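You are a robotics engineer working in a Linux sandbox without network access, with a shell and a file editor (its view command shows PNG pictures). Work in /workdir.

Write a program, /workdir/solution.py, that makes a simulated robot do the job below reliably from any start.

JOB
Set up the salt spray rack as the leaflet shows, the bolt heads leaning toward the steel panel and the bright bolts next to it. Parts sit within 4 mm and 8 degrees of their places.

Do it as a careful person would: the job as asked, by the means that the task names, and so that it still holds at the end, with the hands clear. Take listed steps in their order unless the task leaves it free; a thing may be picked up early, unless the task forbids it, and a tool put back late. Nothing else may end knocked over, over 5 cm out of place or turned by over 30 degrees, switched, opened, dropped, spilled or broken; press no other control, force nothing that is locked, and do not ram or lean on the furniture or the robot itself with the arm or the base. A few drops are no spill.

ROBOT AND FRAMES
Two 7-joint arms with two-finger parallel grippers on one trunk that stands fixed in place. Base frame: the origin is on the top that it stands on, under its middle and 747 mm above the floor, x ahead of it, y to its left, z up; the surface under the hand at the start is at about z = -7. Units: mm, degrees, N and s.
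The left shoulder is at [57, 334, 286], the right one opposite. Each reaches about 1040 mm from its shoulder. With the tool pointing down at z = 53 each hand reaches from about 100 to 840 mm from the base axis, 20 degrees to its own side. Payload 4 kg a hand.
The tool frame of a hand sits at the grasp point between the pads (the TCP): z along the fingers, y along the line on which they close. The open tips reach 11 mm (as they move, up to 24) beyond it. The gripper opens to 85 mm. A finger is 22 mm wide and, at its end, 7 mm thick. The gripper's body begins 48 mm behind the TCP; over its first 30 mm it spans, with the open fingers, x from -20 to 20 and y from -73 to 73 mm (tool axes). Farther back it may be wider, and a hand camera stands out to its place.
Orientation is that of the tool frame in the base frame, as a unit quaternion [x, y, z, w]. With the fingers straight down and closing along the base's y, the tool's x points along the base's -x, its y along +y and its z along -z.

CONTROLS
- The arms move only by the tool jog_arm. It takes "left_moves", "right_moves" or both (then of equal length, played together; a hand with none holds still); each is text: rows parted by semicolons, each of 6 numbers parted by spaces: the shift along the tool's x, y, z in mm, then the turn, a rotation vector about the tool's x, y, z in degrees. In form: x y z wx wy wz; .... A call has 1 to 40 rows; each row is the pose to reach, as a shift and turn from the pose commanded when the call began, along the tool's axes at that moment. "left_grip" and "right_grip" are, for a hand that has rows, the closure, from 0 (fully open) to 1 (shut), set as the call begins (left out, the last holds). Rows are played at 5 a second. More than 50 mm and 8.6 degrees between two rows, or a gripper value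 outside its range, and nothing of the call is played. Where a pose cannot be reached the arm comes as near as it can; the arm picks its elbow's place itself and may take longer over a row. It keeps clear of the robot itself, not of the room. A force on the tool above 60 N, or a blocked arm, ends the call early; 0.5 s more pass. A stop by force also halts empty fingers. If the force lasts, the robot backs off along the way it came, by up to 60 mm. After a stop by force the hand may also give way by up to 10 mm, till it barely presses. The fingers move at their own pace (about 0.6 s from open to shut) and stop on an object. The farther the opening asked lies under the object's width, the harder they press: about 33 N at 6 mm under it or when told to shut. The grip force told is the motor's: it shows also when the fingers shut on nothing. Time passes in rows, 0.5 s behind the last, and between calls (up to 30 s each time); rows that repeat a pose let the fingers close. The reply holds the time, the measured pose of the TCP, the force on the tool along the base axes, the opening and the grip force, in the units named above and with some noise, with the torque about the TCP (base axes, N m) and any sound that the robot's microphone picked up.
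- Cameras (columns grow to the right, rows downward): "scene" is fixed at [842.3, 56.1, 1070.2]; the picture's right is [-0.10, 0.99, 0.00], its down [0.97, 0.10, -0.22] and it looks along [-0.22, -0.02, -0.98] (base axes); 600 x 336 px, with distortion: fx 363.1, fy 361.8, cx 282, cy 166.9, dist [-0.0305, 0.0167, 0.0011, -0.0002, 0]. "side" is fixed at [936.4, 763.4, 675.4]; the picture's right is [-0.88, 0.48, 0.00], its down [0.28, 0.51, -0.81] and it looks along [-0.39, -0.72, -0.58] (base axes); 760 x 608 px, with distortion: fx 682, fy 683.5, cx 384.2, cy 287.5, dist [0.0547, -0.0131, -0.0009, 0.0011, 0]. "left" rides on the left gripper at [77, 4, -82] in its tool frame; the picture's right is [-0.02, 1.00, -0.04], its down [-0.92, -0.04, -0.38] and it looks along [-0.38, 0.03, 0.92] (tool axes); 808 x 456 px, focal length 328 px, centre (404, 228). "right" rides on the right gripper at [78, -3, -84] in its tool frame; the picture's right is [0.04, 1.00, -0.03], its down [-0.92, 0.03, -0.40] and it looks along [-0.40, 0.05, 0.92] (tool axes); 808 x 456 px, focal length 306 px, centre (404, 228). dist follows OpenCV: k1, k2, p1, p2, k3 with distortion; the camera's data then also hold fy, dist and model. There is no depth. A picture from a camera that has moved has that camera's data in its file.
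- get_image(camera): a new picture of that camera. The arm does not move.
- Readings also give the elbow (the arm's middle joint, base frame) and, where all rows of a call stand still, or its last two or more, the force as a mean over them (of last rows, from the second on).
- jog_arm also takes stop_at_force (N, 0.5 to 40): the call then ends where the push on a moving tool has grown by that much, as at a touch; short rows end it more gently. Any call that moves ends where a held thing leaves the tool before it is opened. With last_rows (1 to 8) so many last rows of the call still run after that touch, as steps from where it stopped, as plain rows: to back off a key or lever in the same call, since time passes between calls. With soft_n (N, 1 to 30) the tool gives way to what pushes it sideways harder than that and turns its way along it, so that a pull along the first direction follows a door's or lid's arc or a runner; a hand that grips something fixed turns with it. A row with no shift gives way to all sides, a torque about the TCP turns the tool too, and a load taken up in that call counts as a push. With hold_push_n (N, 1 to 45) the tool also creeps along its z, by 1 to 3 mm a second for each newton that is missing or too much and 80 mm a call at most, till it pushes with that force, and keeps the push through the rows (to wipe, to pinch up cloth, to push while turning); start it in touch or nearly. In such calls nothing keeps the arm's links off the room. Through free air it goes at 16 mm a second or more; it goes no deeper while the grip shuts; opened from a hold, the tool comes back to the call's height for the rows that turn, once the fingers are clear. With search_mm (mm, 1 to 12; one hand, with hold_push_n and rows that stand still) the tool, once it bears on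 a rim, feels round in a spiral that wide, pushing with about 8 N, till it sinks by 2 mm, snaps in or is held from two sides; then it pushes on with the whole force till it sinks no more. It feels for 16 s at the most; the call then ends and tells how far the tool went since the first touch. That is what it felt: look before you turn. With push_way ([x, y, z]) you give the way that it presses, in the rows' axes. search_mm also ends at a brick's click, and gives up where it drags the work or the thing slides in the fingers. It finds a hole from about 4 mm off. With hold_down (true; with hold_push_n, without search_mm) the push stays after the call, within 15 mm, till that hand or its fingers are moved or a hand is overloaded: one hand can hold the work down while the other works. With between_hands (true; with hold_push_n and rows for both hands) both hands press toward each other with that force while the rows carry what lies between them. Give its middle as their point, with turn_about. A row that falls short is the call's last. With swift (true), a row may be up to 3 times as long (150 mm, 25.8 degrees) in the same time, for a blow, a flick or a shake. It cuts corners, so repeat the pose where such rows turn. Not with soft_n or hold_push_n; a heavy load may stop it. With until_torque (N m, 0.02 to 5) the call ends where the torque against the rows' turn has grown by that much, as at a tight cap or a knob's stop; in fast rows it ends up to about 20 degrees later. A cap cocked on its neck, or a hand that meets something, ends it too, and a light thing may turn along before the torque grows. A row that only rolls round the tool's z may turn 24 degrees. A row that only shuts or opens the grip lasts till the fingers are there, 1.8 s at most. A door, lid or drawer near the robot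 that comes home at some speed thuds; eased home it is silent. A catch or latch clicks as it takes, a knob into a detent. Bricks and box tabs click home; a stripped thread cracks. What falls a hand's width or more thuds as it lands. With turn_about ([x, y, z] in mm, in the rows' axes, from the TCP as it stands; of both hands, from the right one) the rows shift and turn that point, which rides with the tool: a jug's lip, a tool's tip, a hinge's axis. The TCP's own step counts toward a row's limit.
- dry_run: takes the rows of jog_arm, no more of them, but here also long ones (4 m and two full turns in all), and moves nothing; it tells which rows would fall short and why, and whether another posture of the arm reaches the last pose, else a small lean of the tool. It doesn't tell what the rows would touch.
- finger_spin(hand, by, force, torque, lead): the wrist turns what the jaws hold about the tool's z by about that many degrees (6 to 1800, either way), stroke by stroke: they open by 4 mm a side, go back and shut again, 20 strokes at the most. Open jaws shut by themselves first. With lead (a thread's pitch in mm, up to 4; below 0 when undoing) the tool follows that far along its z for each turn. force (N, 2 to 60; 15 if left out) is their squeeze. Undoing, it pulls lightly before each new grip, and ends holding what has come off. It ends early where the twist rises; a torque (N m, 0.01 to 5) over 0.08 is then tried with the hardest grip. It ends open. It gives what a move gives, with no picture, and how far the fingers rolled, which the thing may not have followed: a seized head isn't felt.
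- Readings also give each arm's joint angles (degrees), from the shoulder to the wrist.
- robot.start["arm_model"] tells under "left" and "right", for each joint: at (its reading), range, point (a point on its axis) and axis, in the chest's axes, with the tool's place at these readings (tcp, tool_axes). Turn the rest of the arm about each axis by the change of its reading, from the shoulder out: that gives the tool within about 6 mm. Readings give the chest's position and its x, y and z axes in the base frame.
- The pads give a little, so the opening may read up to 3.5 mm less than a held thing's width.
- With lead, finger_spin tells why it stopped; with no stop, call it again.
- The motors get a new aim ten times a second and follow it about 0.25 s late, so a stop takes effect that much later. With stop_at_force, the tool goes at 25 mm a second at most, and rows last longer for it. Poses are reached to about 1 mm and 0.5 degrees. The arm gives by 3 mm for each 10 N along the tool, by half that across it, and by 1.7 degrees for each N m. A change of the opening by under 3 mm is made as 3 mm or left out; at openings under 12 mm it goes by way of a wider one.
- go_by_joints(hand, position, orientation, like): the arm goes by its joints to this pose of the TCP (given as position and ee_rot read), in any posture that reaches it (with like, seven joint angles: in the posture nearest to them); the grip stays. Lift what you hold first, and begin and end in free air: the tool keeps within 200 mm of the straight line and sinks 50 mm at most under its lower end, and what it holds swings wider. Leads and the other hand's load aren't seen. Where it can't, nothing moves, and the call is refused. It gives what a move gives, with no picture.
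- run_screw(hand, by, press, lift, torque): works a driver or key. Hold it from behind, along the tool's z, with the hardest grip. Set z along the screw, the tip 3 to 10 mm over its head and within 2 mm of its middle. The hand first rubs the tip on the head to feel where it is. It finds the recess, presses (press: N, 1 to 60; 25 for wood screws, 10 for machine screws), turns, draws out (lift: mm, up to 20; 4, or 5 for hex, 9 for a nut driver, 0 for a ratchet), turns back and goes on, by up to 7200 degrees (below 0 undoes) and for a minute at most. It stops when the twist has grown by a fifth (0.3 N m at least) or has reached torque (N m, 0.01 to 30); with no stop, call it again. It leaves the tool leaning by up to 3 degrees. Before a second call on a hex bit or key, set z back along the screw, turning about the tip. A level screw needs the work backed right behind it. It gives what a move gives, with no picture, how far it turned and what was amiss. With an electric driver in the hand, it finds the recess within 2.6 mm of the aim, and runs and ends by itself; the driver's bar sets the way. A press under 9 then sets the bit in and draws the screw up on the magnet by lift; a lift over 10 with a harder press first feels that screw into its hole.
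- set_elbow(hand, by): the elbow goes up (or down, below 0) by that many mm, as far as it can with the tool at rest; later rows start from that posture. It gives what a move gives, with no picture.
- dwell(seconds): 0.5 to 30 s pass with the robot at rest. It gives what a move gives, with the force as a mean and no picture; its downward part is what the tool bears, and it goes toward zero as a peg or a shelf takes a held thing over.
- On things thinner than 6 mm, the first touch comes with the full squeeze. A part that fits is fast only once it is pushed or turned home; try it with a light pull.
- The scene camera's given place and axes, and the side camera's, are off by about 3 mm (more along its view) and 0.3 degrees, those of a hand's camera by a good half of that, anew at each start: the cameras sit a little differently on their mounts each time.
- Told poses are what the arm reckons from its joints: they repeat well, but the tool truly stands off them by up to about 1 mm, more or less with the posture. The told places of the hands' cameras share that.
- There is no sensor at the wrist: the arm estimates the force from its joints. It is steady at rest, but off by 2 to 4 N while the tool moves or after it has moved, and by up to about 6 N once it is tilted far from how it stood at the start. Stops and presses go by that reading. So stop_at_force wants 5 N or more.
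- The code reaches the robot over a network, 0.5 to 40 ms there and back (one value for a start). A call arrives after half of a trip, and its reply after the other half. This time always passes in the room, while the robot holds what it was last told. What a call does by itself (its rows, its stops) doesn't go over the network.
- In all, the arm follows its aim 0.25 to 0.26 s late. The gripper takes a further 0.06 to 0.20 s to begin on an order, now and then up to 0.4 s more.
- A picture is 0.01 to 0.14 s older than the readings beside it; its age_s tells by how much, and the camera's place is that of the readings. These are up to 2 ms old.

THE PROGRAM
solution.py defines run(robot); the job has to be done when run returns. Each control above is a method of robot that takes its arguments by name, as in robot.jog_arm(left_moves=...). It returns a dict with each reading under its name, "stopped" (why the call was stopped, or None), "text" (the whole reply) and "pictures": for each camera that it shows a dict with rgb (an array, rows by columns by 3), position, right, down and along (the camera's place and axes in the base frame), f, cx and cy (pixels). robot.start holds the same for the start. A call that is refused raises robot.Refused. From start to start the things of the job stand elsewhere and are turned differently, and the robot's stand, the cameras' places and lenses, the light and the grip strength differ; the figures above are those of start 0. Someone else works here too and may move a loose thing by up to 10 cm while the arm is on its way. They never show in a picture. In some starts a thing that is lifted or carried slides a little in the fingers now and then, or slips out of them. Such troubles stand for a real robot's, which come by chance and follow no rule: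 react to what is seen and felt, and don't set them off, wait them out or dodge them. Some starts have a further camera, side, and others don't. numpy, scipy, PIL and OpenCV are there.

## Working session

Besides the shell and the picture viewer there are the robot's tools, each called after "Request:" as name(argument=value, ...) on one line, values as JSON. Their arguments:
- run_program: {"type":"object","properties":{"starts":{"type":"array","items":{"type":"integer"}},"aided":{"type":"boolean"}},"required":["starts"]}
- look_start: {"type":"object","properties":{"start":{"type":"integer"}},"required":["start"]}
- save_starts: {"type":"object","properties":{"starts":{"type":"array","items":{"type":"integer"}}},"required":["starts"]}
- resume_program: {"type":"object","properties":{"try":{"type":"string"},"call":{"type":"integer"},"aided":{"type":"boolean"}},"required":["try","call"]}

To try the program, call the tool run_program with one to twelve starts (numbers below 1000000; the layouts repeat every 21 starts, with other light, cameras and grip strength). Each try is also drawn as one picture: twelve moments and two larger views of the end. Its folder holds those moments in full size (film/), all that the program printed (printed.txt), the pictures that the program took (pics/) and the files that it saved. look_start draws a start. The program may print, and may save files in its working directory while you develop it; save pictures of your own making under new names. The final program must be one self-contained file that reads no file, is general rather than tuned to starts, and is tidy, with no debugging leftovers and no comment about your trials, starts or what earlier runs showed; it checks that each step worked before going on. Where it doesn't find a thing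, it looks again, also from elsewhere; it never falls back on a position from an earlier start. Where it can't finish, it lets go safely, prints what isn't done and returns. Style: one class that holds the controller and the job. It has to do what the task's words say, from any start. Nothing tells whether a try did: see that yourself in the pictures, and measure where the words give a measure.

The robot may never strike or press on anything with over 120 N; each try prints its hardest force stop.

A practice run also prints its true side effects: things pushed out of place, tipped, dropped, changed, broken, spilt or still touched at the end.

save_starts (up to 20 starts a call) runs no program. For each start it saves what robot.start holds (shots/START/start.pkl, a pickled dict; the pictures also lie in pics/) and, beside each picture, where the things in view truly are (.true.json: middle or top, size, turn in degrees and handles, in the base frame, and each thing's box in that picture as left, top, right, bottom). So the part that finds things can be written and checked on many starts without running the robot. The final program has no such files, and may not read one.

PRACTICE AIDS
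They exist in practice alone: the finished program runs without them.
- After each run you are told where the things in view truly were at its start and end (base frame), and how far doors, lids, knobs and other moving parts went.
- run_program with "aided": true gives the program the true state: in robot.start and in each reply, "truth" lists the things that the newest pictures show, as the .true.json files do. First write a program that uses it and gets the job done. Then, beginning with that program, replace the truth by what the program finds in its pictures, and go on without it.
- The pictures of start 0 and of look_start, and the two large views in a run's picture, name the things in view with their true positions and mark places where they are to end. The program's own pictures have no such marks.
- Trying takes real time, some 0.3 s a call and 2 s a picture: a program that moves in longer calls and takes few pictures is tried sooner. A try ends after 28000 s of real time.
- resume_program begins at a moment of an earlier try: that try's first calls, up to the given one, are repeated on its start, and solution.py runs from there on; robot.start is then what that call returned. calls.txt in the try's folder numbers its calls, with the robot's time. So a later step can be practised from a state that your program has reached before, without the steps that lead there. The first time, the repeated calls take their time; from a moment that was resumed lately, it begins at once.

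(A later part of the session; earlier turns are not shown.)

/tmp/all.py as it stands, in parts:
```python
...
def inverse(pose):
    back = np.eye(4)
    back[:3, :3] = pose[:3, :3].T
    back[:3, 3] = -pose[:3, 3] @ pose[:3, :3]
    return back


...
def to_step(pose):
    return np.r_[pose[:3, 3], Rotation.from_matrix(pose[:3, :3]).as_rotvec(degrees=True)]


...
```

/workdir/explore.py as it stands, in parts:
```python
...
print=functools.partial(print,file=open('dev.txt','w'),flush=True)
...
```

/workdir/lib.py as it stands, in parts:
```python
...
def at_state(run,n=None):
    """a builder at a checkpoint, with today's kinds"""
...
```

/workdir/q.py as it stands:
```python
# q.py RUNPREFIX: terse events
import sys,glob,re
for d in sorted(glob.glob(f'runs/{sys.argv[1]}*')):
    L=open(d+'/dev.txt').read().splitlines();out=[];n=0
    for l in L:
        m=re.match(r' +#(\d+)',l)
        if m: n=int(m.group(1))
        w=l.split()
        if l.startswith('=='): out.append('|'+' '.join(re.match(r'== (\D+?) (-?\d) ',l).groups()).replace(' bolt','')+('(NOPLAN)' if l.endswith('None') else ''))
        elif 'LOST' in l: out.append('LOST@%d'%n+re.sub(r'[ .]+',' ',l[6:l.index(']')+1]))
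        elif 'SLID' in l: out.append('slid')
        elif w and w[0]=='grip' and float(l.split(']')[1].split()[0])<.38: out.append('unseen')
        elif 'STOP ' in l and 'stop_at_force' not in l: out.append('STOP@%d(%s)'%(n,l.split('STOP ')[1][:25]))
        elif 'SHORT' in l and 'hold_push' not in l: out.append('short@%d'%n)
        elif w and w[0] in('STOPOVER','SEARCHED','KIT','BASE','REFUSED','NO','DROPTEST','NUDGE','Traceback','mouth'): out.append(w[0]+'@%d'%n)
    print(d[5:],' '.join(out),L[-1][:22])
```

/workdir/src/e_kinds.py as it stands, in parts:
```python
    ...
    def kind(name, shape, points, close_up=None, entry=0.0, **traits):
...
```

```bash
cd /workdir; python3 q.py 018; ls runs/018_start52 runs/018_start61; tail -5 runs/018_start52/dev.txt | cut -c1-220; cat runs/018_start52/printed.txt; tail -3 runs/018_start52/calls.txt | cut -c1-200; dmesg 2>/dev/null | tail -5; cat /sys/fs/cgroup/memory.events /sys/fs/cgroup/memory.peak /sys/fs/cgroup/memory.max 2>/dev/null; free -m
```

```text
018_start52 |plate 1 STOP@32(stopped in row 9 (left ha) LOST@32 plate [ -4 204 73 ] BASE@35 BASE@41 |plate 1       #51 l n7 d [  5.
018_start53 |plate 1 |plate -1 |bar -1 |bar 1 LOST@87 bar [ 183 -106 8 ] |bar 1 |black 1 |black 0 |black -1 |bright 1 slid slid slid slid |bright 0 |bright -1 |panel 0 STOP@278(stopped in row 2 (left ha) SEARCHED@278 |tube 1 |tube -1 |funnel 1 |funnel -1 calls 369 real 1698.10
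018_start54 |plate 1 |plate -1 |bar -1 STOP@72(stopped in row 9 (left ha) LOST@72 bar [152 106 45 ] |bar -1 STOP@93(stopped in row 6 (right h) LOST@93 bar [124 83 120 ] |bar -1 |bar 1(NOPLAN) NUDGE@121 LOST@127 bar [130 105 15 ] |bar 1(NOPLAN) NUDGE@136 LOST@143 bar [154 102 16 ] |bar 1(NOPLAN) NUDGE@152 LOST@159 bar [153 100 16 ] |bar 1(NOPLAN) NUDGE@168 LOST@176 bar [129 104 14 ] |bar 1(NOPLAN) NUDGE@186 LOST@192 bar [154 104 16 ] |bar 1(NOPLAN) NUDGE@201 LOST@208 bar [124 101 15 ] |bar 1(NOPLAN) NUDGE@217 LOST@225 bar [147 104 16 ] |bar 1 short@243 LOST@245 bar [134 105 17 ] short@253 short@254 short@255 short@258 calls 274 real 1636.26
018_start55 |plate 1 |plate -1 |bar -1 slid |bar 1 |black 1 KIT@117 |black 0 KIT@129 slid |black -1 |bright 1 |bright 0 KIT@192 |bright -1 KIT@204 |panel 0 slid mouth@254 |tube 1 STOPOVER@275 |tube -1 LOST@295 tube [ 162 -124 14 ] mouth@311 |tube -1 KIT@316 KIT@333 slid slid |funnel 1 slid slid slid slid KIT@388 KIT@388 |funnel -1 calls 416 real 1917.67
018_start57 |plate 1 |plate -1 |bar -1 |bar 1 |black 1 |black 0 |black -1 |bright 1 |bright 0 |bright -1 slid slid |panel 0 |tube 1 |tube -1 |funnel 1 |funnel -1 calls 335 real 1527.74
018_start58 |plate 1 |plate -1 |bar -1 |bar 1 |black 1 |black 0 slid |black -1 |bright 1 |bright 0 |bright -1(NOPLAN) NUDGE@189 LOST@189 bright bolt [-158 89 -3 ] |bright -1(NOPLAN) NUDGE@211 LOST@211 bright bolt [-157 90 -3 ] |bright -1 slid |panel 0 slid |tube 1 |tube -1 |funnel 1 slid |funnel -1 calls 354 real 1755.56
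018_start61 |plate 1 |plate -1   SEATED ('plate', -1)
018_start62 |plate 1 |plate -1 STOP@50(stopped in row 13 (right ) LOST@50 plate [ 0 -84 86 ] LOST@53 funnel [ -48 -350 52 ] |plate -1 BASE@77 BASE@83 BASE@86 SEARCHED@91 short@92 BASE@93 slid |bar -1 slid |bar 1 slid slid slid BASE@170 |black 1 slid slid unseen |black 0 slid |black -1 |bright 1 slid |bright 0 |bright -1 slid |panel 0 slid |tube 1 |tube -1 |funnel 1 short@376 short@386 short@388 short@389 slid |funnel -1 slid calls 440 real 1910.42
018_start65 |plate 1 |plate -1 |bar -1 |bar 1 |black 1 KIT@117 |black 0 KIT@122 STOP@130(stopped in row 5 (right h) LOST@130 black bolt [ 159 -318 142 ] |black 0 |black -1 |bright 1 STOP@187(stopped in row 9 (right h) LOST@187 bright bolt [ 112 -268 54 ] |bright 1 |bright 0 slid slid slid |bright -1 |panel 0 slid |tube 1 |tube -1 |funnel 1 |funnel -1 slid BASE@368 KIT@368 calls 379 real 1731.38
018_start66 |plate 1 |plate -1 |bar -1 |bar 1 |black 1 |black 0 |black -1 slid slid slid |bright 1 |bright 0 slid slid |bright -1 STOP@227(stopped in row 5 (right h) LOST@227 bright bolt [ 116 -345 142 ] STOPOVER@237 |bright -1 STOPOVER@255 |bright -1 slid STOPOVER@282 |bright -1 slid slid slid |bright -1 slid |panel 0 slid |tube 1 |tube -1 |funnel 1 slid |funnel -1 calls 452 real 1935.37
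runs/018_start52:
calls.txt
dev.txt
film
film.png
pics
printed.txt
solution.py
state23.pkl
state42.pkl

runs/018_start61:
dev.txt
pics
printed.txt
solution.py
state23.pkl
state42.pkl
state60.pkl
      #48 l n7 d [ 0.1  0.  25. ] miss [-0.4 -0.2 -0.2  0.1 -0.1 -0.3] F [-0.3, -2.4, 0.7] w 23.2 j6 33/33 j7 -17/-12 sw 4 sp 379 {'stop_at_force': 10.0}   
      #49 l n3 d [ 0.  0. -0.] miss [-0.4 -0.2 -0.3  0.1 -0.1 -0.3] F [-0.6, -2.3, 1.2] w 11.2 j6 33/34 j7 -17/-12 sw 4 sp 379    {'left_mean force': [-0.41, -2.33, 0.97], 'right_mean force': [-1.22, 2.99, -0.77]}
   gripped 11.423 11.2
      #50 l n9 d [ -0.   0. -28.] miss [ 0.6 -0.1 -0.3  0.1 -0.1 -0.2] F [0.6, -0.2, -1.8] w 11.2 j6 39/39 j7 -16/-12 sw 4 sp 390    
      #51 l n7 d [  5.3 123.9 -11.6] miss [-0.6 -0.1  0.2  0.1  0.  -0.1] F [0.3, -1.6, 0.7] w 11.2 j6 45/45 j7 -34/-29 sw 5 sp 438    
50 106.4 s jog_arm
51 108.4 s jog_arm
52 108.5 s get_image
               total        used        free      shared  buff/cache   available
Mem:            3987         375        3454          13         387        3611
Swap:              0           0           0
```

```bash
cd /workdir; cat d.py; python3 d.py 018_start54 60 135 q | cut -c1-190
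```

```text
import sys,glob,re
# d.py RUN from to : compact log between call numbers
d=glob.glob(f'runs/{sys.argv[1]}*')[0];a,b=int(sys.argv[2]),int(sys.argv[3]);n=0
for l in open(d+'/dev.txt'):
    m=re.search(r'#(\d+)|look . (\d+)',l)
    if m: n=int(m.group(1) or m.group(2))
    if a<=n<=b:
        l=re.sub(r' +',' ',l.replace('np.float64','').replace('array','')).strip()
        l=re.sub(r"\{'left_mean force.*?\}",'',l).replace("'stop_at_force': ",'saf').replace('[ ','[').replace(' ]',']')
        if 'q' in sys.argv[4:] and l.startswith('#') and not re.search('STOP|SHORT|hold_push',l): continue
        if 'j' not in sys.argv[4:]: l=re.sub(r'j6.*sp \d+','',l)
        print(l[:220])
look r 60 [-0.1 0.2 0.2] [396] [449.]
grip [0.01 -0.04 0.07 0.39 -0.24 -0.] 0.733 [115.]
placed 0.494 0.579
look r 63 [-0.2 0.4 0.4] [615] [670.]
follow plate [-0.17 0.18 0.36 0.44 -0.17 0.06] 0.82 [155] [184.] 1
SEATED ('plate', -1) [-0.31 0.09 0.35] 0.5 63
== bar -1 63 ('left', 'costs', ([0.16, 0.2 , 0.]), 'short', 0, 'lean', [9, 10])
look l 66 [-0.6 0.2 0.4] [393] [449.]
follow bar [-0.18 -0.27 0.68 -0.07 0.61 0.05] 0.909 [169] [181.] 1
look l 68 [-0.5 0.1 0.] [257] [284.]
follow bar [0.09 0.03 -0.46 -0.1 -0.53 -0.06] 0.805 [171 185] [181. 256.] 1
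gripped 31.401 31.1
#72 l n9 d [0. 4.9 -27.6] miss [-0.1 0.1 -1.1 0. -0. -0.] F [-0.2, -2.2, -1.9] w 21.7  STOP stopped in row 9 (left hand): the held thing left the tool; the commanded pose is now the measured
LOST bar [152. 106. 45.] None 72
look l 74 [-0.8 -0.1 0.6] [565] [687.]
look l 76 [-1. -1.3 0.1] [500] [592.]
cand bar [153. 106. 16.] tilt 1 0.879 931.0 0 0.861 True
missing {}
look l 80 [-0.7 0.1 0.3] [365] [408.]
look l 82 [-0.1 0.7 0.1] [358] [426.]
confirm bar 0.816 0.876 [211. 196.] 0.836 tilt 0.661
missing {}
== bar -1 82 ('right', 'costs', ([0.16, 0.31, 0.]), 'short', 0, 'lean', [11, 10])
look r 86 [-0. -0.1 0.2] [395] [435.]
follow bar [0.15 0.24 0.37 0.92 -1.42 0.05] 0.884 [167] [184.] 1
look r 88 [-0.1 0.1 -0.1] [143] [176.]
follow bar [-0.05 -0.02 -0.11 0.27 -0.07 -0.] 0.842 [169 215] [184. 267.] 1
gripped 31.401 30.8
#93 r n12 d [-107.1 -188.3 -43.1] miss [82.8 148.4 -29.9 -1.3 0.1 0.1] F [0.5, -1.5, -0.2] w 21.7  STOP stopped in row 6 (right hand): the held thing left the tool; the commanded pose is now
LOST bar [124. 83. 120.] None 93
look r 95 [0. -0.2 -0.1] [676] [840.]
look r 97 [0.1 -0.2 -0.1] [766] [888.]
cand bar [132. 105. 15.] tilt 71 0.653 1018.0 0 0.639 True
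missing {}
look r 101 [-0.1 -0.2 -0.1] [461] [542.]
look r 103 [-0.2 0.4 0.] [484] [552.]
confirm bar 2.943 0.533 [257. 245.] 0.512 tilt 76.254
missing {}
== bar -1 103 ('right', 'costs', ([0.8 , 0.89, 0.]), 'short', 0, 'lean', [4, 20])
look r 106 [0.1 0.6 0.5] [251] [292.]
follow bar [0.11 0.22 -0.1 0.36 0.71 0.07] 0.901 [172] [186.] 1
look r 108 [-0.1 0.4 0.4] [130] [144.]
follow bar [0.06 -0.32 0.06 -0.26 -1.1 -0.09] 0.862 [166 197] [187. 229.] 1
gripped 29.554 29.7
look r 114 [0.2 0.4 0.2] [170] [183.]
grip [-0.12 -0.04 0.35 -0.09 -0.25 0.02] 0.802 [172.]
look r 116 [-0.1 0.4 0.2] [128] [153.]
grip [-0.09 -0.04 0.3 -0. -0.18 -0.] 0.825 [172.]
down 0.064 entry 14.777 short 0.0
look r 119 [0.6 0.4 -0.] [110] [132.]
grip [-0.08 -0.05 0.25 -0.01 0.03 0.01] 0.826 [167.]
placed -0.216 1.305
look r 122 [0.2 0.5 0.2] [240] [268.]
follow bar [-0.77 0.46 -0.16 0.46 -0.27 -0.09] 0.827 [187] [221.] 1
SEATED ('bar', -1) [-0.39 0.82 -0.16] 0.5 122
== bar 1 122 None
NUDGE bar [([110., 109., 25.]), ([146., 103., 25.])]
REPOSE right 15.588 [-0.06 0.14 -0.33 -0.01 -0.1 -0.03] [49.1, 40.3, 26.3, 84.8, -11.8, 78.1, -70.5] 6.475
LOST bar [130. 105. 15.] None 127
look r 129 [0.2 0.3 0.1] [614] [762.]
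look r 131 [-0. 0.3 -0.] [1116] [1314.]
cand bar [159. 100. 12.] tilt 64 0.394 938.0 0 0.378 False
cand bar [154. 102. 17.] tilt 92 0.832 896.0 24 0.792 True
missing {}
look r 135 [-0.2 0.1 0.2] [650] [745.]
```

```bash
cd /workdir && cat t34.py t41.py; cat src/c_parts.py
```

```text
from lib import *
import lib
run,n,name=sys.argv[1],int(sys.argv[2]),sys.argv[3]
b=at_state(run,n);goal=b.seat_pose(*b.open_seats()[0]);ims=[]
for part in [p for p in b.parts if p.kind.name==name and not p.seat]:
    L=inverse(b.kit)@part.pose;print(to_step(L),'mid',apply(L,part.kind.middle),'base',apply(part.pose,part.kind.middle),'low',apply(L,part.kind.shape.corners)[:,2].min())
    T=b.ways(part,part.pose);P=b.ways(part,goal,T,part.kind.drop);print(len(T),'takes',sum(map(bool,P)),'direct')
    B=b.bodies(without=[part]);R=[]
    for i,g in enumerate(part.kind.grasps):
      for h in HANDS:
        for tw in part.kind.twins:
            t=part.pose@tw@g.tool
            if t[2,2]<-.2: R.append((round(finger_room(h,t,g.width,g.plays[-1],B),1),round(effort(h,t),1),h,i,round(angle(t[:3,2],-Z)),round(posture(h,t).span)))
    print('reachable',[tuple(map(str,r)) for r in sorted([r for r in R if r[1]<9],reverse=True)[:4]]);print('roomy',[tuple(map(str,r)) for r in sorted([r for r in R if r[0]>.3],key=lambda r:r[-1])[:4]])
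    V=runviews(run,lambda d:d['number']<=n+40 and length(d['pose'][:3,3]-part.pose[:3,3])<380)
    for v in best_views(part.kind,part.pose,V,B,2): ims.append(draw(v,[(part.kind.shape,part.pose)],None,330,pad=50))
mont(ims,4,'v/a.png')
from lib import *
# crops round a kit point: t41.py run from to x y z [radius]
run,a,z=sys.argv[1],int(sys.argv[2]),int(sys.argv[3]);c=np.array(sys.argv[4:7],float);R=float(sys.argv[7]) if len(sys.argv)>7 else 70;ims=[]
for v in runviews(run,lambda d:a<=d['number']<=z):
    p=apply(v.kit,c);u=project(v,p);r=R*v.focal/length(p-v.pose[:3,3])
    if sample(v.clear,u[None])[0] and len(ims)<4:
        im=draw(v,[],np.r_[np.maximum(u-r,0),np.minimum(u+r,(808,456))].astype(int),320);cv2.putText(im,str(v.number),(3,15),0,.5,(0,255,255));ims.append(im)
mont(ims,4,'v/a.png')


# ---------------------------------------------------------------- the kit, at its nominal size
# Kit frame: origin on the mat between the slots, x toward the panel's holder, y along the bars.

USUAL_SCALE = 0.96
SLOPE = 20.0
MAT = rectangle(-79.3, 219.3, -419.7, 419.7)
BASE = rectangle(-70, 108, -150, 150)
TABLE_LEVEL, BASE_LEVEL = -8.0, 17.8
PANEL_CLIP = shift(94.9, 0, BASE_LEVEL) @ turn(y=-SLOPE)
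PANEL_STAND = shift(112.1, 205, 1.5) @ turn(y=-SLOPE)


def panel_holder(height):
    mouth = lines(level([(-3, -28), (3, -28)], height), level([(-3, 28), (3, 28)], height), 4)
    return union(prism(rectangle(-8, 8, -30, 30), -4, height, 4), mouth)


def ring(outer, inner, height):
    return union(cone(outer, 0, outer, height), circle(outer, 0), circle(outer, height), circle(inner, height))


def base_shape():
    slots = [moved(loop(rectangle(-55.35, 55.35, -6.3, 6.3), BASE_LEVEL), shift(y=y)) for y in (85, -85)]
    sockets = [circle(15.55, BASE_LEVEL - 0.5, 0, y) for y in (127, -127)]
    return union(prism(BASE, 0, BASE_LEVEL, 6), moved(panel_holder(22), PANEL_CLIP), *slots, *sockets)


def holders_shape():
    label = block(rectangle(193, 215.5, -408.5, -308), -1, 0.1)
    pieces = [label, moved(panel_holder(20), PANEL_STAND)]
    for side in (1, -1):
        holes = [circle(6.4, 23.7, 0, y) for y in (-42.3, 0, 42.3)]
        pieces += [moved(prism(rectangle(-63, 63, -14, 14), 0, 13.6, 6), shift(-5, 215 * side)),
                   moved(union(prism(rectangle(-14.1, 14.1, -62, 62), 0, 23.7, 6), *holes), shift(145.1, 320 * side)),
                   moved(ring(21, 15.5, 11.6), shift(75, 275 * side)),
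                   moved(ring(20, 13.15, 19.6), shift(0, 350 * side))]
        pieces += [moved(prism(rectangle(-15, 15, -4, 4), 0, 9.7, 5), shift(165.1, y * side)) for y in (26, 204)]
    return union(*pieces)


def ground_shape():
    table = block(rectangle(-900, 900, -900, 900), -60, TABLE_LEVEL)
    return union(block(MAT, TABLE_LEVEL, 0), loop(MAT, 0, 12), table)


def floor_level(x, y):
    """The height of whatever a loose part would lie on: table, mat or base."""
    z = np.full(np.shape(x), TABLE_LEVEL)
    for ((x0, y0), _, (x1, y1), _), height in ((MAT, 0), (BASE, BASE_LEVEL)):
        z = np.where((x0 < x) & (x < x1) & (y0 < y) & (y < y1), height, z)
    return z


def plate_shape():
    teeth = [[(a, 71.8), (a, 86.5), (a + 1.5, 88), (b - 1.5, 88), (b, 86.5), (b, 71.8)]
             for a, b in ((-55, -37.5), (-22.5, 22.5), (37.5, 55))]
    outline = [(-55, 0)] + sum(teeth, [])[1:-1] + [(55, 0)]
    solids = [block(face, -6, 6) for face in teeth + [rectangle(-55, 55, 0, 71.8), rectangle(-22.5, 22.5, 0, 80)]]
    return moved(union(frame(outline, -6, 6), *solids), turn(x=90))


def bar_shape():
    holes = [circle(6.5, z, 0, y) for y in (-48, 0, 48) for z in (-6.65, 6.65)]
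    body = union(prism(rectangle(-16.1, 16.1, -78, 78), -6.65, 6.65, 4), *holes)
    tenons = [prism(rectangle(-6.85, 6.85, 78 * side, 99.8 * side), -6.85, 6.85) for side in (1, -1)]
    return union(moved(body, turn(y=SLOPE)), *tenons)


def bolt_shape(shiny):
    head = moved(prism(polygon(9.85, 6), 45, 52.6, 2.5), turn(z=30))
    end = circle(3.5, 0) if shiny else circle(5.75, 2.6)
    return union(cone(5.75, 2.6, 5.75, 45), cone(3.5, 0, 5.65, 2.6), end, head)


def tube_shape():
    return union(cone(15, 0, 15, 99.6), circle(15, 0), circle(15, 99.6), circle(13.6, 99.6))


def funnel_shape():
    profile = [(11.8, 0), (12.65, 1.5), (12.65, 15), (16.8, 15), (16.8, 27.8), (5.2, 27.8), (50.2, 100), (50.2, 105.8)]
    walls = [cone(*a, *b) for a, b in zip(profile, profile[1:]) if a[1] < b[1]]
    return union(*walls, *[circle(*corner) for corner in profile[:1] + profile[3:]])


def hollow_funnel_shape():
    """The funnel with an open bowl, so that its throat can be seen."""
    solid = funnel_shape()
    section = np.array([(3.8, 0, 27.8), (5.2, 0, 27.8), (50.2, 0, 100), (48.8, 0, 100)])
    stave = piece([np.vstack([section, apply(turn(z=18), section)])])
    return union(piece(solid.solids[:3], solid.edges, solid.rounds), circle(4.45, 29.5), circle(48.4, 105.5),
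                 *[moved(stave, turn(z=yaw)) for yaw in range(0, 360, 18)])


def panel_shape():
    sheet = rectangle(-25.2, 25.2, 0, 80)
    solids = block(sheet, -0.1, 0.1), block(rectangle(-23, 23, 2, 78), -0.2, 0.2)
    return moved(union(*solids, loop(sheet, 0)), turn(z=90) @ turn(x=90))


def leaflet_shape():
    return moved(prism([(96.5, 0), (-55, 262), (-96.5, 0)], -210, 210, 12), turn(x=90))


def leaflet_space():
    """Where the leaflet may stand behind the kit."""
    return moved(block([(-115, -8), (-310, 262), (-380, 262), (-380, -8)], -330, 330), turn(x=90))


def blanket(height):
    """A body over the whole table that stands for things whose places aren't known."""
    return finish(block(rectangle(-900, 1200, -1200, 1200), 0, height)), np.eye(4)


def robot_posts():
    """The trunk and the two columns that carry the arms, in the base frame."""
    column = union(cone(62, 0, 62, 360), block(rectangle(-65, 65, -65, 65), -10, 15))
    trunk = union(cone(55, -10, 55, 80), cone(35, 80, 35, 400))
    return finish(union(trunk, *[moved(column, shift(60, y)) for y in (330, -330)]))


# ---------------------------------------------------------------- the gripper, in the tool frame

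FULL_WIDTH = 85.0
GAZE = unit(np.array([-0.2, 0.0, 0.98]))


def fingertip(width):
    """How far the tips reach beyond the TCP at an opening."""
    return np.sqrt(55 ** 2 - (width / 2 - 6.5) ** 2) - 30.5


@lru_cache(maxsize=None)
def gripper(width):
    half, tip = width / 2, fingertip(width)
    back = [(half + out, tip - up) for out, up in ((2, 5), (8, 5), (14, 15), (14, 46), (2, 46))]
    link = [(half + out, tip - up) for out, up in ((2, 38), (16, 38), (33, 46), (33, 58))] + [(66, -95), (10, -95)]
    upright = turn(z=90) @ turn(x=90)
    finger = union(block(rectangle(-11, 11, half, half + 7.5), tip - 37.5, tip),
                   moved(block(back, -8, 8), upright), moved(block(link, -20, 20), upright))
    fingers = finish(union(finger, moved(finger, turn(z=180))), pitch=6)
    body = finish(union(block(rectangle(-32, 32, -44, 44), -142, -68), cone(47, -360, 47, -135),
                        block(rectangle(40, 95, -25, 25), -115, -70), block(rectangle(40, 95, -48, 48), -175, -140),
                        block(rectangle(-70, -30, -25, 25), -140, -95)), pitch=16)
    whole = finish(union(fingers, body))
    whole.skin, whole.fingers = np.vstack([fingers.skin, body.skin]), fingers
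    whole.margin = np.clip(0.12 * (tip - 15 - whole.skin[:, 2]), 0, 20)
    return whole


def pad_marks(width):
    """Edges of the open pads that the hand's own camera sees sharply."""
    starts = [(11, 1.59, -25), (11, 6.81, -25), (11, 2, 8.49), (11, 2, -25.73), (-6, 0, 11.36), (-10.57, 0, -15)]
    ends = [(11, 1.59, 4), (11, 6.81, -10), (11, 6, 8.49), (11, 6, -25.73), (6, 0, 11.36), (-10.57, 0, 4)]
    marks = [lines((starts + Y * width / 2) * (1, side, 1), (ends + Y * width / 2) * (1, side, 1), 1.5)
             for side in (1, -1)]
    return finish(union(*marks, block(rectangle(-32, 32, -44, 44), -142, -68)))
```

```bash
cd /workdir && python3 t34.py 018_start54 122 bar; python3 d.py 018_start54 135 280 q | grep -v '^look\|^cand.*False\|missing' | cut -c1-170; python3 - <<'E'
from lib import *
for n in (63,82,103,122):
    b=at_state('018_start54',n)
    print(n,[ (to_step(inverse(b.kit)@p.pose).round(),p.seat) for p in b.parts if p.kind.name=='bar'])
E
```

```text
[130.49 105.47  15.36   0.12  76.22  -0.07] mid [130.49 105.47  15.36] base [448.94  59.21  13.78] low -0.14858685145622275
0 takes 0 direct
reachable [('-6.5', '0.1', 'left', '339', '58', '623'), ('-6.5', '0.0', 'left', '314', '58', '623'), ('-7.0', '0.0', 'left', '311', '58', '620'), ('-7.1', '0.1', 'left', '336', '58', '620')]
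roomy []
confirm bar 0.916 0.661 [251. 263.] 0.634 tilt 92.114
== bar 1 137 None
NUDGE bar [([155., 210., 14.]), ([155., 173., 14.])]
REPOSE right 18.927 [0.11 -0.07 0.22 -0.13 0.15 0.07] [10.6, 38.6, -15.8, 107.9, -42.8, 33.5, 36.9] 3.917
#142 r n11 d [-37. 0. 0.] miss [29.6 -0.6 -0.1 -0. 0.5 -0.3] F [-0.1, -0.4, -1.2] w 0.0  {saf8.0} STOP stopped in row 6 (right hand): the force on the tool changed by as 
LOST bar [154. 102. 16.] None 143
cand bar [155. 100. 16.] tilt 78 0.626 894.0 0 0.603 True
confirm bar 5.303 0.68 [252. 246.] 0.651 tilt 87.596
== bar 1 153 None
NUDGE bar [([180., 84., 14.]), ([148., 103., 14.])]
LOST bar [153. 100. 16.] None 159
cand bar [128. 104. 16.] tilt 118 0.604 1028.0 0 0.593 True
confirm bar 185.315 0.628 [172. 167.] 0.593 tilt 72.106
== bar 1 169 None
NUDGE bar [([108., 104., 23.]), ([145., 104., 23.])]
REPOSE left 33.832 [0.56 0.12 -0.02 -0.09 0. -0.09] [-7.0, 34.8, -15.3, 116.2, -41.1, 39.2, 51.8] 3.848
LOST bar [129. 104. 14.] None 176
REPOSE right 25.417 [-0.16 -0.21 -0.52 0.07 0.03 0.11] [56.1, 44.5, 21.2, 76.4, -16.5, 62.0, -82.9] 3.512
cand bar [157. 103. 11.] tilt 55 0.42 930.0 0 0.394 True
cand bar [154. 104. 17.] tilt 84 0.751 916.0 24 0.726 True
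confirm bar 0.907 0.702 [265. 237.] 0.676 tilt 83.943
== bar 1 187 None
NUDGE bar [([179., 113., 14.]), ([144., 101., 14.])]
REPOSE right 22.357 [-0.03 -0.31 0.33 -0.09 -0.03 0.14] [11.1, 38.5, -15.4, 108.0, -43.3, 33.8, 37.2] 4.203
LOST bar [154. 104. 16.] None 192
cand bar [123. 100. 17.] tilt 81 0.61 1020.0 0 0.587 True
confirm bar 4.407 0.548 [259. 258.] 0.528 tilt 73.052
== bar 1 202 None
NUDGE bar [([102., 97., 24.]), ([139., 103., 24.])]
REPOSE right 32.293 [-0.03 -0.02 -0.27 -0.08 -0.03 -0.13] [84.7, 35.9, 22.1, 115.0, 42.5, 29.5, -37.8] 5.381
LOST bar [124. 101. 15.] None 208
cand bar [147. 104. 17.] tilt 88 0.795 906.0 0 0.769 True
confirm bar 1.097 0.629 [241. 256.] 0.605 tilt 87.829
== bar 1 218 None
NUDGE bar [([172., 74., 26.]), ([148., 102., 26.])]
REPOSE right 17.158 [-0.08 -0.05 0.11 -0.06 0.15 -0.13] [8.5, 38.5, -18.7, 109.2, -41.1, 32.0, 35.9] 5.196
LOST bar [147. 104. 16.] None 225
cand bar [133. 105. 17.] tilt 86 0.692 996.0 0 0.679 True
confirm bar 185.077 0.785 [202. 203.] 0.749 tilt 47.232
== bar 1 235 ('left', 'costs', ([3.04, 0.58, 0.06]), 'short', 0, 'lean', [37, 10])
REPOSE left 51.525 [-0.2 0.44 0.22 0.12 -0.23 0.14] [-11.0, 41.5, -13.4, 109.5, -39.9, 47.3, 86.5] 3.492
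follow bar [0.44 0.07 0.97 -0.52 0.26 0.04] 0.836 [163] [190.] 1
follow bar [-0.17 -0.12 -0.65 -0.2 0.17 0.02] 0.826 [151 224] [190. 259.] 1
#243 l n3 d [-0. 0. 0.] miss [1.2 1.6 -3.6 -0. 0.4 -0.] F [-0.8, -1.8, 6.3] w 20.3  SHORT 
gripped 32.324 20.3
LOST bar [134. 105. 17.] None 245
cand bar [149. 104. 12.] tilt 15 0.425 918.0 0 0.407 True
cand bar [-185. 519. 14.] tilt 91 0.461 377.0 0 0.438 True
cand bar [-168. 527. 10.] tilt 91 0.569 294.0 24 0.533 True
#253 l n20 d [-224. 94.8 265.6] miss [243.1 -28.6 -263.8 2.3 -1.1 13.6] F [-1.5, -0.8, -1.7] w 85.0  SHORT {'left hand out of reach, approached as far as the arm can': "r
#254 l n20 d [-225.1 105.5 289.1] miss [247.7 -37.5 -287.5 2.3 -1.1 13.6] F [-1.6, -0.7, -1.7] w 85.0  SHORT {'left hand out of reach, approached as far as the arm can': 
#255 l n3 d [-5.1 30. 66.8] miss [4.9 -28.4 -64.1 -0. -0. -0.] F [-0.6, -1.8, -4.3] w 85.0  {saf20} SHORT {'left hand out of reach, approached as far as the arm can': "ro
REPOSE left None [-126.46 -517.16 355.32 -24.74 2.57 32.12] [-29.8, 8.8, 1.0, 92.7, 0.2, 78.6, 110.7] -0.073
#258 l n20 d [-275.3 216.5 147.] miss [41. -63.8 -179.8 -0.1 -2.7 0.7] F [-0.6, -1.9, -1.4] w 85.0  SHORT {'left hand out of reach, approached as far as the arm can': 'ro
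confirm bar 191.433 0.244 [259. 208.] 0.234 tilt 75.286
cand bar [149. 104. 12.] tilt 15 0.425 918.0 0 0.407 True
cand bar [145. 103. 16.] tilt 84 0.742 910.0 24 0.72 True
REPOSE left 60.599 [-0.29 0.13 0.17 0.11 0.15 -0.02] [167.1, 30.5, -11.2, 128.5, 33.4, 53.7, 117.5] 3.025
confirm bar 0.783 0.706 [251. 261.] 0.68 tilt 83.977
calls 274 real 1636.264 in robot 751.428
63 [(array([153., 106.,  16.,  -0.,  -2.,  -0.]), None), (array([227., -89.,   1.,   0., -16.,  -0.]), None)]
82 [(array([227., -89.,   1.,   0., -16.,  -0.]), None), (array([152., 106.,  16.,   0.,   1.,  -0.]), None)]
103 [(array([227., -89.,   1.,   0., -16.,  -0.]), None), (array([130., 105.,  15.,   0.,  76.,  -0.]), None)]
122 [(array([-28.,   1.,  76.,   0.,   0.,   0.]), ('bar', -1)), (array([130., 105.,  15.,   0.,  76.,  -0.]), None)]
```

View /workdir/v/a.png

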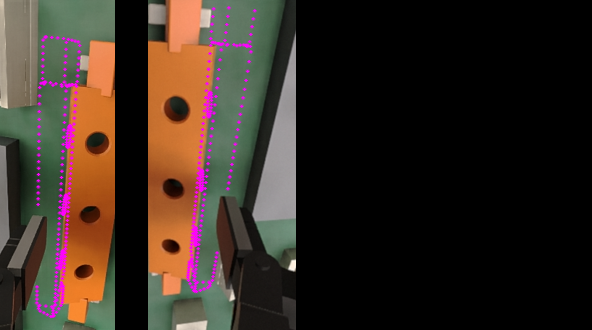

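```bash
cd /workdir && grep 'cand bright' runs/018_start58/dev.txt | head -8 | cut -c1-150; python3 d.py 018_start58 186 232 q | grep -v '^look\|cand.*False' | cut -c1-150 | uniq | head -50; python3 t41.py 018_start58 196 212 -158 89 -3 60
```

```text
   cand bright bolt [136. 299.  27.] tilt 3 0.639 247.0 0 0.579 True
   cand bright bolt [180. 303.  24.] tilt 1 0.646 385.0 0 0.612 True
   cand bright bolt [ 168. -231.   24.] tilt 2 0.526 337.0 0 0.497 True
   cand bright bolt [-140. -195.   16.] tilt 142 0.408 142.0 0 0.359 False
   cand bright bolt [-143. -209.    7.] tilt 50 0.506 56.25 0 0.305 False
   cand bright bolt [-143.   -4.    6.] tilt 111 0.571 66.75 0 0.357 False
   cand bright bolt [-142.  -29.    7.] tilt 50 0.342 147.0 0 0.299 False
   cand bright bolt [-158.   89.   -4.] tilt 94 0.67 47.25 0 0.484 True
down 1.031 entry 42.085 short 1.209
grip [-0.19 -0.01 -0.11 0.01 0.38 0.01] 0.679 [23.]
placed 1.268 0.599
follow bright bolt [0.6 0.34 -0.26 -0.15 0.36 0.33] 0.608 [31] [46.] 1
SEATED ('bright bolt', 0) [-0.23 -0.86 -0.02] 0.4 190
== bright bolt -1 190 None
NUDGE bright bolt None
LOST bright bolt [-158. 89. -3.] None 190
base? [1.21 0.22 0.01 -0. 0. 0.11] 0.85 0.222
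cand bright bolt [165. -230. 29.] tilt 9 0.453 196.0 0 0.404 True
cand bright bolt [-297. 87. -1.] tilt 94 0.657 30.0 0 0.418 True
cand bright bolt [-157. 89. -3.] tilt 91 0.841 53.25 0 0.626 True
missing {}
confirm bright bolt 9.721 0.759 [12. 17.25] 0.479 tilt 100.268
cand bright bolt [-156. 88. -5.] tilt 90 0.721 90.75 0 0.596 True
missing {}
REPOSE right 41.971 [0.29 -0.17 0.03 0.02 -0.24 -0.14] [56.5, 27.5, -21.8, 129.3, 57.4, 45.7, 109.5] 5.331
base? [0.83 0.14 0.1 0.01 -0.01 -0.11] 0.813 0.551
confirm bright bolt 5.304 0.528 [39. 9.] 0.384 tilt 87.233
== bright bolt -1 212 None
NUDGE bright bolt None
LOST bright bolt [-157. 90. -3.] None 212
cand bright bolt [167. -233. 26.] tilt 1 0.449 122.0 0 0.383 True
missing {}
confirm bright bolt 15.552 0.708 [43. 65.] 0.602 tilt 3.159
missing {}
== bright bolt -1 223 ('right', 'costs', ([0.11, 0. , 0.86]), 'short', 4, 'lean', [15, 5])
follow bright bolt [0.12 -0.19 -0.02 0.01 -0.01 1.18] 0.547 [35] [59.] 1 settled
follow bright bolt [-0.11 -0.09 0.04 0.04 0.01 -1.43] 0.521 [33 30] [59. 57.] 0.855 settled
gripped 16.834 16.7
```

View /workdir/v/a.png

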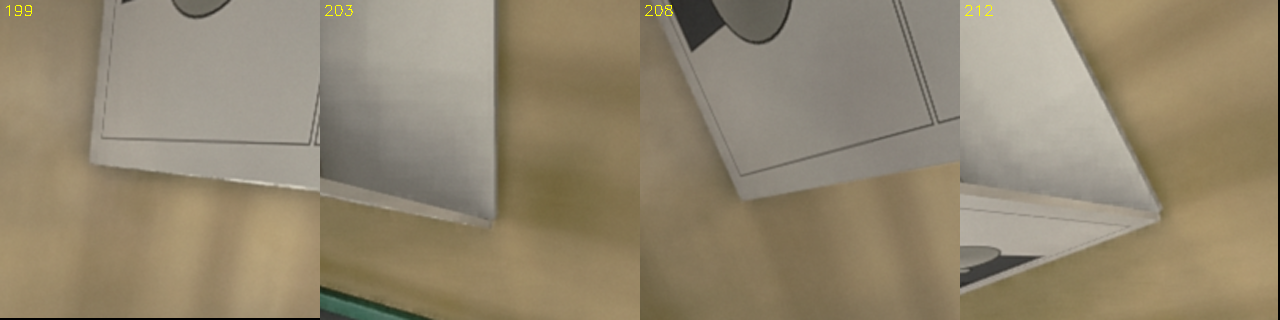

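```bash
cd /workdir && python3 d.py 018_start62 48 100 q | grep -v '^look\|cand.*False\|REPOSE' | cut -c1-150 | uniq | head -50; echo; python3 d.py 018_start62 372 400 q | grep -v '^look\|cand.*False' | cut -c1-200 | uniq | head -30
```

```text
gripped 11.799 11.6
#50 r n13 d [4.4 -127.6 -11.5] miss [0.3 -0. -0.4 -0.1 -0. 0.1] F [-0.2, 0.2, 1.6] w 2.8  STOP stopped in row 13 (right hand): the held thing left the
LOST plate [0. -84. 86.] None 50
review funnel None 0.087 [213.]
LOST funnel [-48. -350. 52.] None 54
cand plate [1. -83. 54.] tilt 8 0.66 684.0 0 0.636 True
cand funnel [-1. -283. 28.] tilt 70 0.652 903.0 0 0.638 True
missing {}
confirm plate 1.656 0.804 [212. 197.] 0.767 tilt 7.375
confirm funnel 3.933 0.738 [242. 233.] 0.708 tilt 70.111
missing {}
== plate -1 64 ('left', 'costs', ([0., 0., 0.]), 'short', 0, 'lean', [7, 0])
follow plate [0.08 0.51 -0.8 0.45 0.11 -0.13] 0.828 [188] [222.] 1
follow plate [0.04 -0.24 0.41 -0.22 0. 0.1] 0.846 [188 190] [221. 221.] 1
gripped 11.799 12.0
base? [0.93 -0.75 -1.23 0. -0.04 -0.06] 0.716 0.338
grip [0.31 0.05 0.25 0.81 0.17 -0.07] 0.842 [147.]
base? [-9.4 -0.54 -1.16 -0. -0.02 -0.05] 0.736 0.273
BASE MOVED [-9.4 -0.54 -0. 0. 0. -0.05]
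grip [0.22 0.03 0.16 0.62 0.13 -0.05] 0.847 [145.]
#80 l n11 d [0. -0.2 18.7] miss [0.1 0.3 -12.9 -0.1 0.2 0.] F [1.0, 0.9, -3.1] w 11.6  {saf8.0} STOP stopped in row 7 (left hand): the force on the to
down 12.882 entry 13.765 short 0.0
base? [10.69 -0.5 -1.67 0. -0.03 0.] 0.887 0.416
BASE MOVED [1.28 -1.06 0. 0. 0. -0.05]
grip [0.34 0.1 -0.16 -0.57 0.47 -0.03] 0.765 [162. 271.]
base? [-10.71 0.58 -1.26 -0.03 -0.02 -0.02] 0.723 0.4
BASE MOVED [-9.42 -0.47 -0. 0. 0. -0.07]
grip [0.59 0.07 -0.91 -0.23 0.3 -0.02] 0.689 [163. 273.]
#90 l n11 d [0.2 -0. 18.7] miss [-0.3 -0.3 -12.2 -0.2 0.2 0.] F [-0.9, 1.5, -0.5] w 11.6  {saf8.0} STOP stopped in row 7 (left hand): the force on the
down 12.254 entry 13.765 short 0.0
#91 l n2 d [0. 0. 0.] miss [0.7 0.2 6.2 -0. 2.2 0.2] F [-0.7, -0.5, 4.9] w 11.6  {'hold_push_n': 10, 'search_mm': 3} SHORT 
SEARCHED 6.149
#92 l n6 d [0.8 0.1 -25.] miss [-2. 1.7 5.7 -0.4 0.1 -0.8] F [0.0, 1.0, -4.3] w 11.6  SHORT
base? [9.9 -0.22 -1.5 0.01 -0.03 -0.02] 0.849 0.349
BASE MOVED [0.48 -0.7 0. 0. 0. -0.09]
grip [-0.73 -0. 0.18 0.48 6.4 0.14] 0.639 [141. 267.] SLID
base? [0.17 -0.14 -1.75 -0.01 -0.04 0.02] 0.906 0.505
grip [0.1 -0.01 -0.15 -0. -0.06 -0.02] 0.716 [143. 268.]
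kit? [-0.77 -0.1 1.52 -0. 0.03 0.05] 0.799 0.774

follow tube [-0.07 -0.05 0.25 -0.14 -0.27 0.] 0.876 [113] [124.] 1
SEATED ('tube', -1) [-0.18 0.26 0.25] 0.3 374
== funnel 1 374 ('right', 'costs', ([0. , 0.01, 0.]), 'short', 0, 'lean', [55, 31])
#376 r n16 d [-268.8 -110. 51.4] miss [153.4 123.3 -85.3 1.6 -3.1 7.1] F [0.4, -2.3, -0.3] w 21.2  SHORT {'right hand out of reach, approached as far as the arm can': "row 5 (row 5: the arm would meet
REPOSE right 88.999 [0.23 -0.13 -0.14 0.19 0.09 0.1] [87.1, 51.9, -70.5, 82.7, 86.1, 115.9, -103.9] 89.488
follow funnel [0.99 -0.13 -0.67 0. 0.09 -0.04] 0.641 [157] [240.] 1
follow funnel [-0.56 0.07 0.54 -0.02 -0.34 -0.06] 0.685 [149 225] [243. 298.] 1
gripped 7.866 8.0
#386 r n20 d [229.7 293.5 -95.3] miss [-148.3 -132.3 55.9 -20.9 16. -26.2] F [0.0, -1.7, -1.9] w 8.0  SHORT {'right hand out of reach, approached as far as the arm can': "row 10 (row 10: the arm would
REPOSE right 85.259 [-0.33 -0.48 0.09 0.09 0.05 0.05] [82.7, 48.6, -71.8, 87.1, 86.8, 117.1, -95.3] 85.292
#388 r n20 d [-12.7 330.5 133.3] miss [-252.3 -174.5 181.8 -39.1 43.4 -54.3] F [-0.3, -1.6, -1.7] w 8.0  SHORT {'right hand out of reach, approached as far as the arm can': "row 1 (row 1: the arm woul
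#389 r n3 d [32.8 22.3 -27.8] miss [-32.8 -22.3 27.8 0. -0. 0.] F [-0.3, -1.6, -1.8] w 8.0  {saf20} SHORT {'right hand out of reach, approached as far as the arm can': "row 1 (row 1: the arm would mee
REPOSE right None [-425.57 650.5 23.53 39.48 -38.39 -21.26] [-31.4, 8.7, -0.3, 92.7, -0.2, 78.5, 111.2] 0.401
grip [1.42 0.4 0.73 -0.11 -3.07 0.7] 0.737 [273.] SLID
grip [0.08 0.09 -0.58 -0.11 0.03 0.03] 0.712 [273. 308.]
grip [0.02 0.09 -0.39 -0.06 0.03 0.] 0.703 [272. 315.]
```

```bash
cd /workdir && python3 d.py 018_start66 227 318 q | grep -v '^look\|cand.*False\|REPOSE' | cut -c1-150 | uniq | head -60; grep -h -B2 'KIT MOVED' runs/018_start55/dev.txt runs/018_start65/dev.txt | grep -v '#\|look' | cut -c1-120 | head -40
```

```text
#227 r n20 d [-288.7 98.6 -76.3] miss [46.3 299.1 -30.3 16.9 15.2 97.] F [0.4, -0.5, -1.0] w 6.5  STOP stopped in row 5 (right hand): the held thing l
LOST bright bolt [116. -345. 142.] None 227
cand bright bolt [100. -316. 7.] tilt 88 0.692 181.5 0 0.625 True
missing {}
confirm bright bolt 0.79 0.639 [67.5 63.75] 0.557 tilt 87.142
missing {}
STOPOVER tube [162. -124. -0. 0. -0. 15.] True
== bright bolt -1 238 ('right', 'costs', ([0., 0., 0.]), 'short', 0, 'lean', [0, 0])
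follow tube [-0.13 0.13 0.02 -0. -0. 0.01] 0.767 [99] [124.] 1 settled
follow tube [-0.08 -0.02 0.12 -0.02 -0.01 0.08] 0.783 [97 101] [124. 124.] 1 settled
gripped 28.58 27.5
grip [0.71 -0.11 0.43 0.18 0.02 0.] 0.885 [99.]
grip [0.48 -0.12 0.27 0.06 0.02 -0.] 0.817 [99.]
down 0.952 entry 20 short 0.0
grip [0.37 -0.1 0.17 -0.02 0.08 -0.] 0.837 [99.]
placed 0.807 0.432
follow tube [-0.18 -0.35 0.06 -0.09 -0.12 0.32] 0.748 [116] [150.] 1 settled
STOPOVER funnel [152. 91. 0. 0. 0. 135.] True
== bright bolt -1 256 ('left', 'costs', ([0., 0., 0.]), 'short', 0, 'lean', [30, 31])
follow funnel [0.08 -0.48 0.04 0.03 -0.05 -0.05] 0.677 [182] [264.] 1 settled
follow funnel [0.11 -0.04 0.15 0.05 -0. -0.14] 0.762 [182 276] [265. 331.] 1 settled
gripped 7.621 8.1
grip [0.47 0.23 0.31 -0.07 -1.93 0.41] 0.755 [273.] SLID
grip [-0.15 -0. 0.39 0.03 -0.13 -0.06] 0.722 [273. 294.]
grip [-0.05 0.05 0.16 0.01 -0.12 -0.06] 0.74 [272. 295.]
down 0.772 entry 20 short 0.0
grip [0.09 -0.04 -0.28 0.03 0.06 0.03] 0.739 [273. 288.]
placed 0.141 0.728
base? [0.3 -0.6 -0.11 0. 0.01 0.2] 0.726 0.538
follow funnel [-0.89 0.19 0.06 0.06 -0.04 -0.14] 0.753 [263 297] [346. 393.] 1 settled
STOPOVER bright bolt [67. -327. 5. 66. 66. -71.] False
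== bright bolt -1 284 ('right', 'costs', ([3.4 , 1.71, 0.43]), 'short', 0, 'lean', [12, 4])
follow bright bolt [0.16 -0.59 0.07 -0.05 -0.26 -1.79] 0.541 [36] [61.5] 1
follow bright bolt [-0.46 0.33 0.34 -0.33 -0.48 0.29] 0.633 [35 38] [61.5 48.75] 1
gripped 50.11 50.0
grip [-0.09 0.57 -0.03 -0.19 9.7 0.03] 0.559 [54.] SLID
grip [-1.66 0.27 2.1 0.17 0.77 0.09] 0.59 [56. 0.] SLID
grip [-0.1 0.07 0. 0.08 -0.1 -0.03] 0.574 [56. 0.]
down 0.328 entry 20 short 0.0
grip [-0.7 0.26 1.08 0.14 -3.25 -0.05] 0.508 [54. 0.] SLID
placed -0.654 2.057
follow bright bolt [1. 0.84 -0.1 -0.01 -0. 0.] 0.806 [44 35] [56.25 36.75] 1 settled
== bright bolt -1 313 ('right', 'costs', ([1.6 , 1.22, 1.26]), 'short', 12, 'lean', [51, 20])
   kit? [-2.18  1.72 -0.3   0.09  0.04 -0.01] 0.819 0.806
  KIT MOVED [-2.18  1.72 -0.3   0.09  0.04 -0.01]
--
   kit? [ 2.1  -1.59 -0.5  -0.    0.02 -0.01] 0.869 0.849
  KIT MOVED [ 2.1  -1.59 -0.5  -0.    0.02 -0.01]
--
   base? [ 0.16 -0.21 -0.41  0.01  0.01 -0.08] 0.713 0.582
   kit? [-1.88  1.24  0.46  0.06  0.06  0.02] 0.81 0.787
  KIT MOVED [-1.88  1.24  0.46  0.06  0.06  0.02]
--
   kit? [ 2.29 -1.44  0.02  0.04 -0.03 -0.04] 0.867 0.844
  KIT MOVED [ 2.29 -1.44  0.02  0.04 -0.03 -0.04]
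--
   kit? [-2.58 -0.86  1.49 -0.05  0.07  0.05] 0.674 0.642
  KIT MOVED [-2.58 -0.86  1.49 -0.05  0.07  0.05]
--
   kit? [ 2.89  0.74  0.01 -0.06  0.02 -0.05] 0.887 0.868
  KIT MOVED [ 2.89  0.74  0.01 -0.06  0.02 -0.05]
--
   kit? [-3.38 -0.01  1.72  0.04  0.   -0.28] 0.718 0.66
  KIT MOVED [-3.38 -0.01  1.72  0.04  0.   -0.28]
   kit? [ 3.6  -0.22  0.19 -0.05  0.01  0.3 ] 0.797 0.768
  KIT MOVED [ 3.6  -0.22  0.19 -0.05  0.01  0.3 ]
--
   down 0.97 entry 42.129 short 1.206
   kit? [-2.4   0.69 -0.    0.   -0.01 -0.52] 0.741 0.732
  KIT MOVED [-2.4   0.69 -0.    0.   -0.01 -0.52]
--
   kit? [ 3.04 -1.07  0.8  -0.03 -0.02  0.46] 0.865 0.807
  KIT MOVED [ 3.04 -1.07  0.8  -0.03 -0.02  0.46]
--
   base? [-1.7   0.45  0.18 -0.    0.   -0.03] 0.7 0.274
   kit? [-2.43  0.08  0.37  0.08 -0.04  0.33] 0.787 0.75
  KIT MOVED [-2.43  0.08  0.37  0.08 -0.04  0.33]
```

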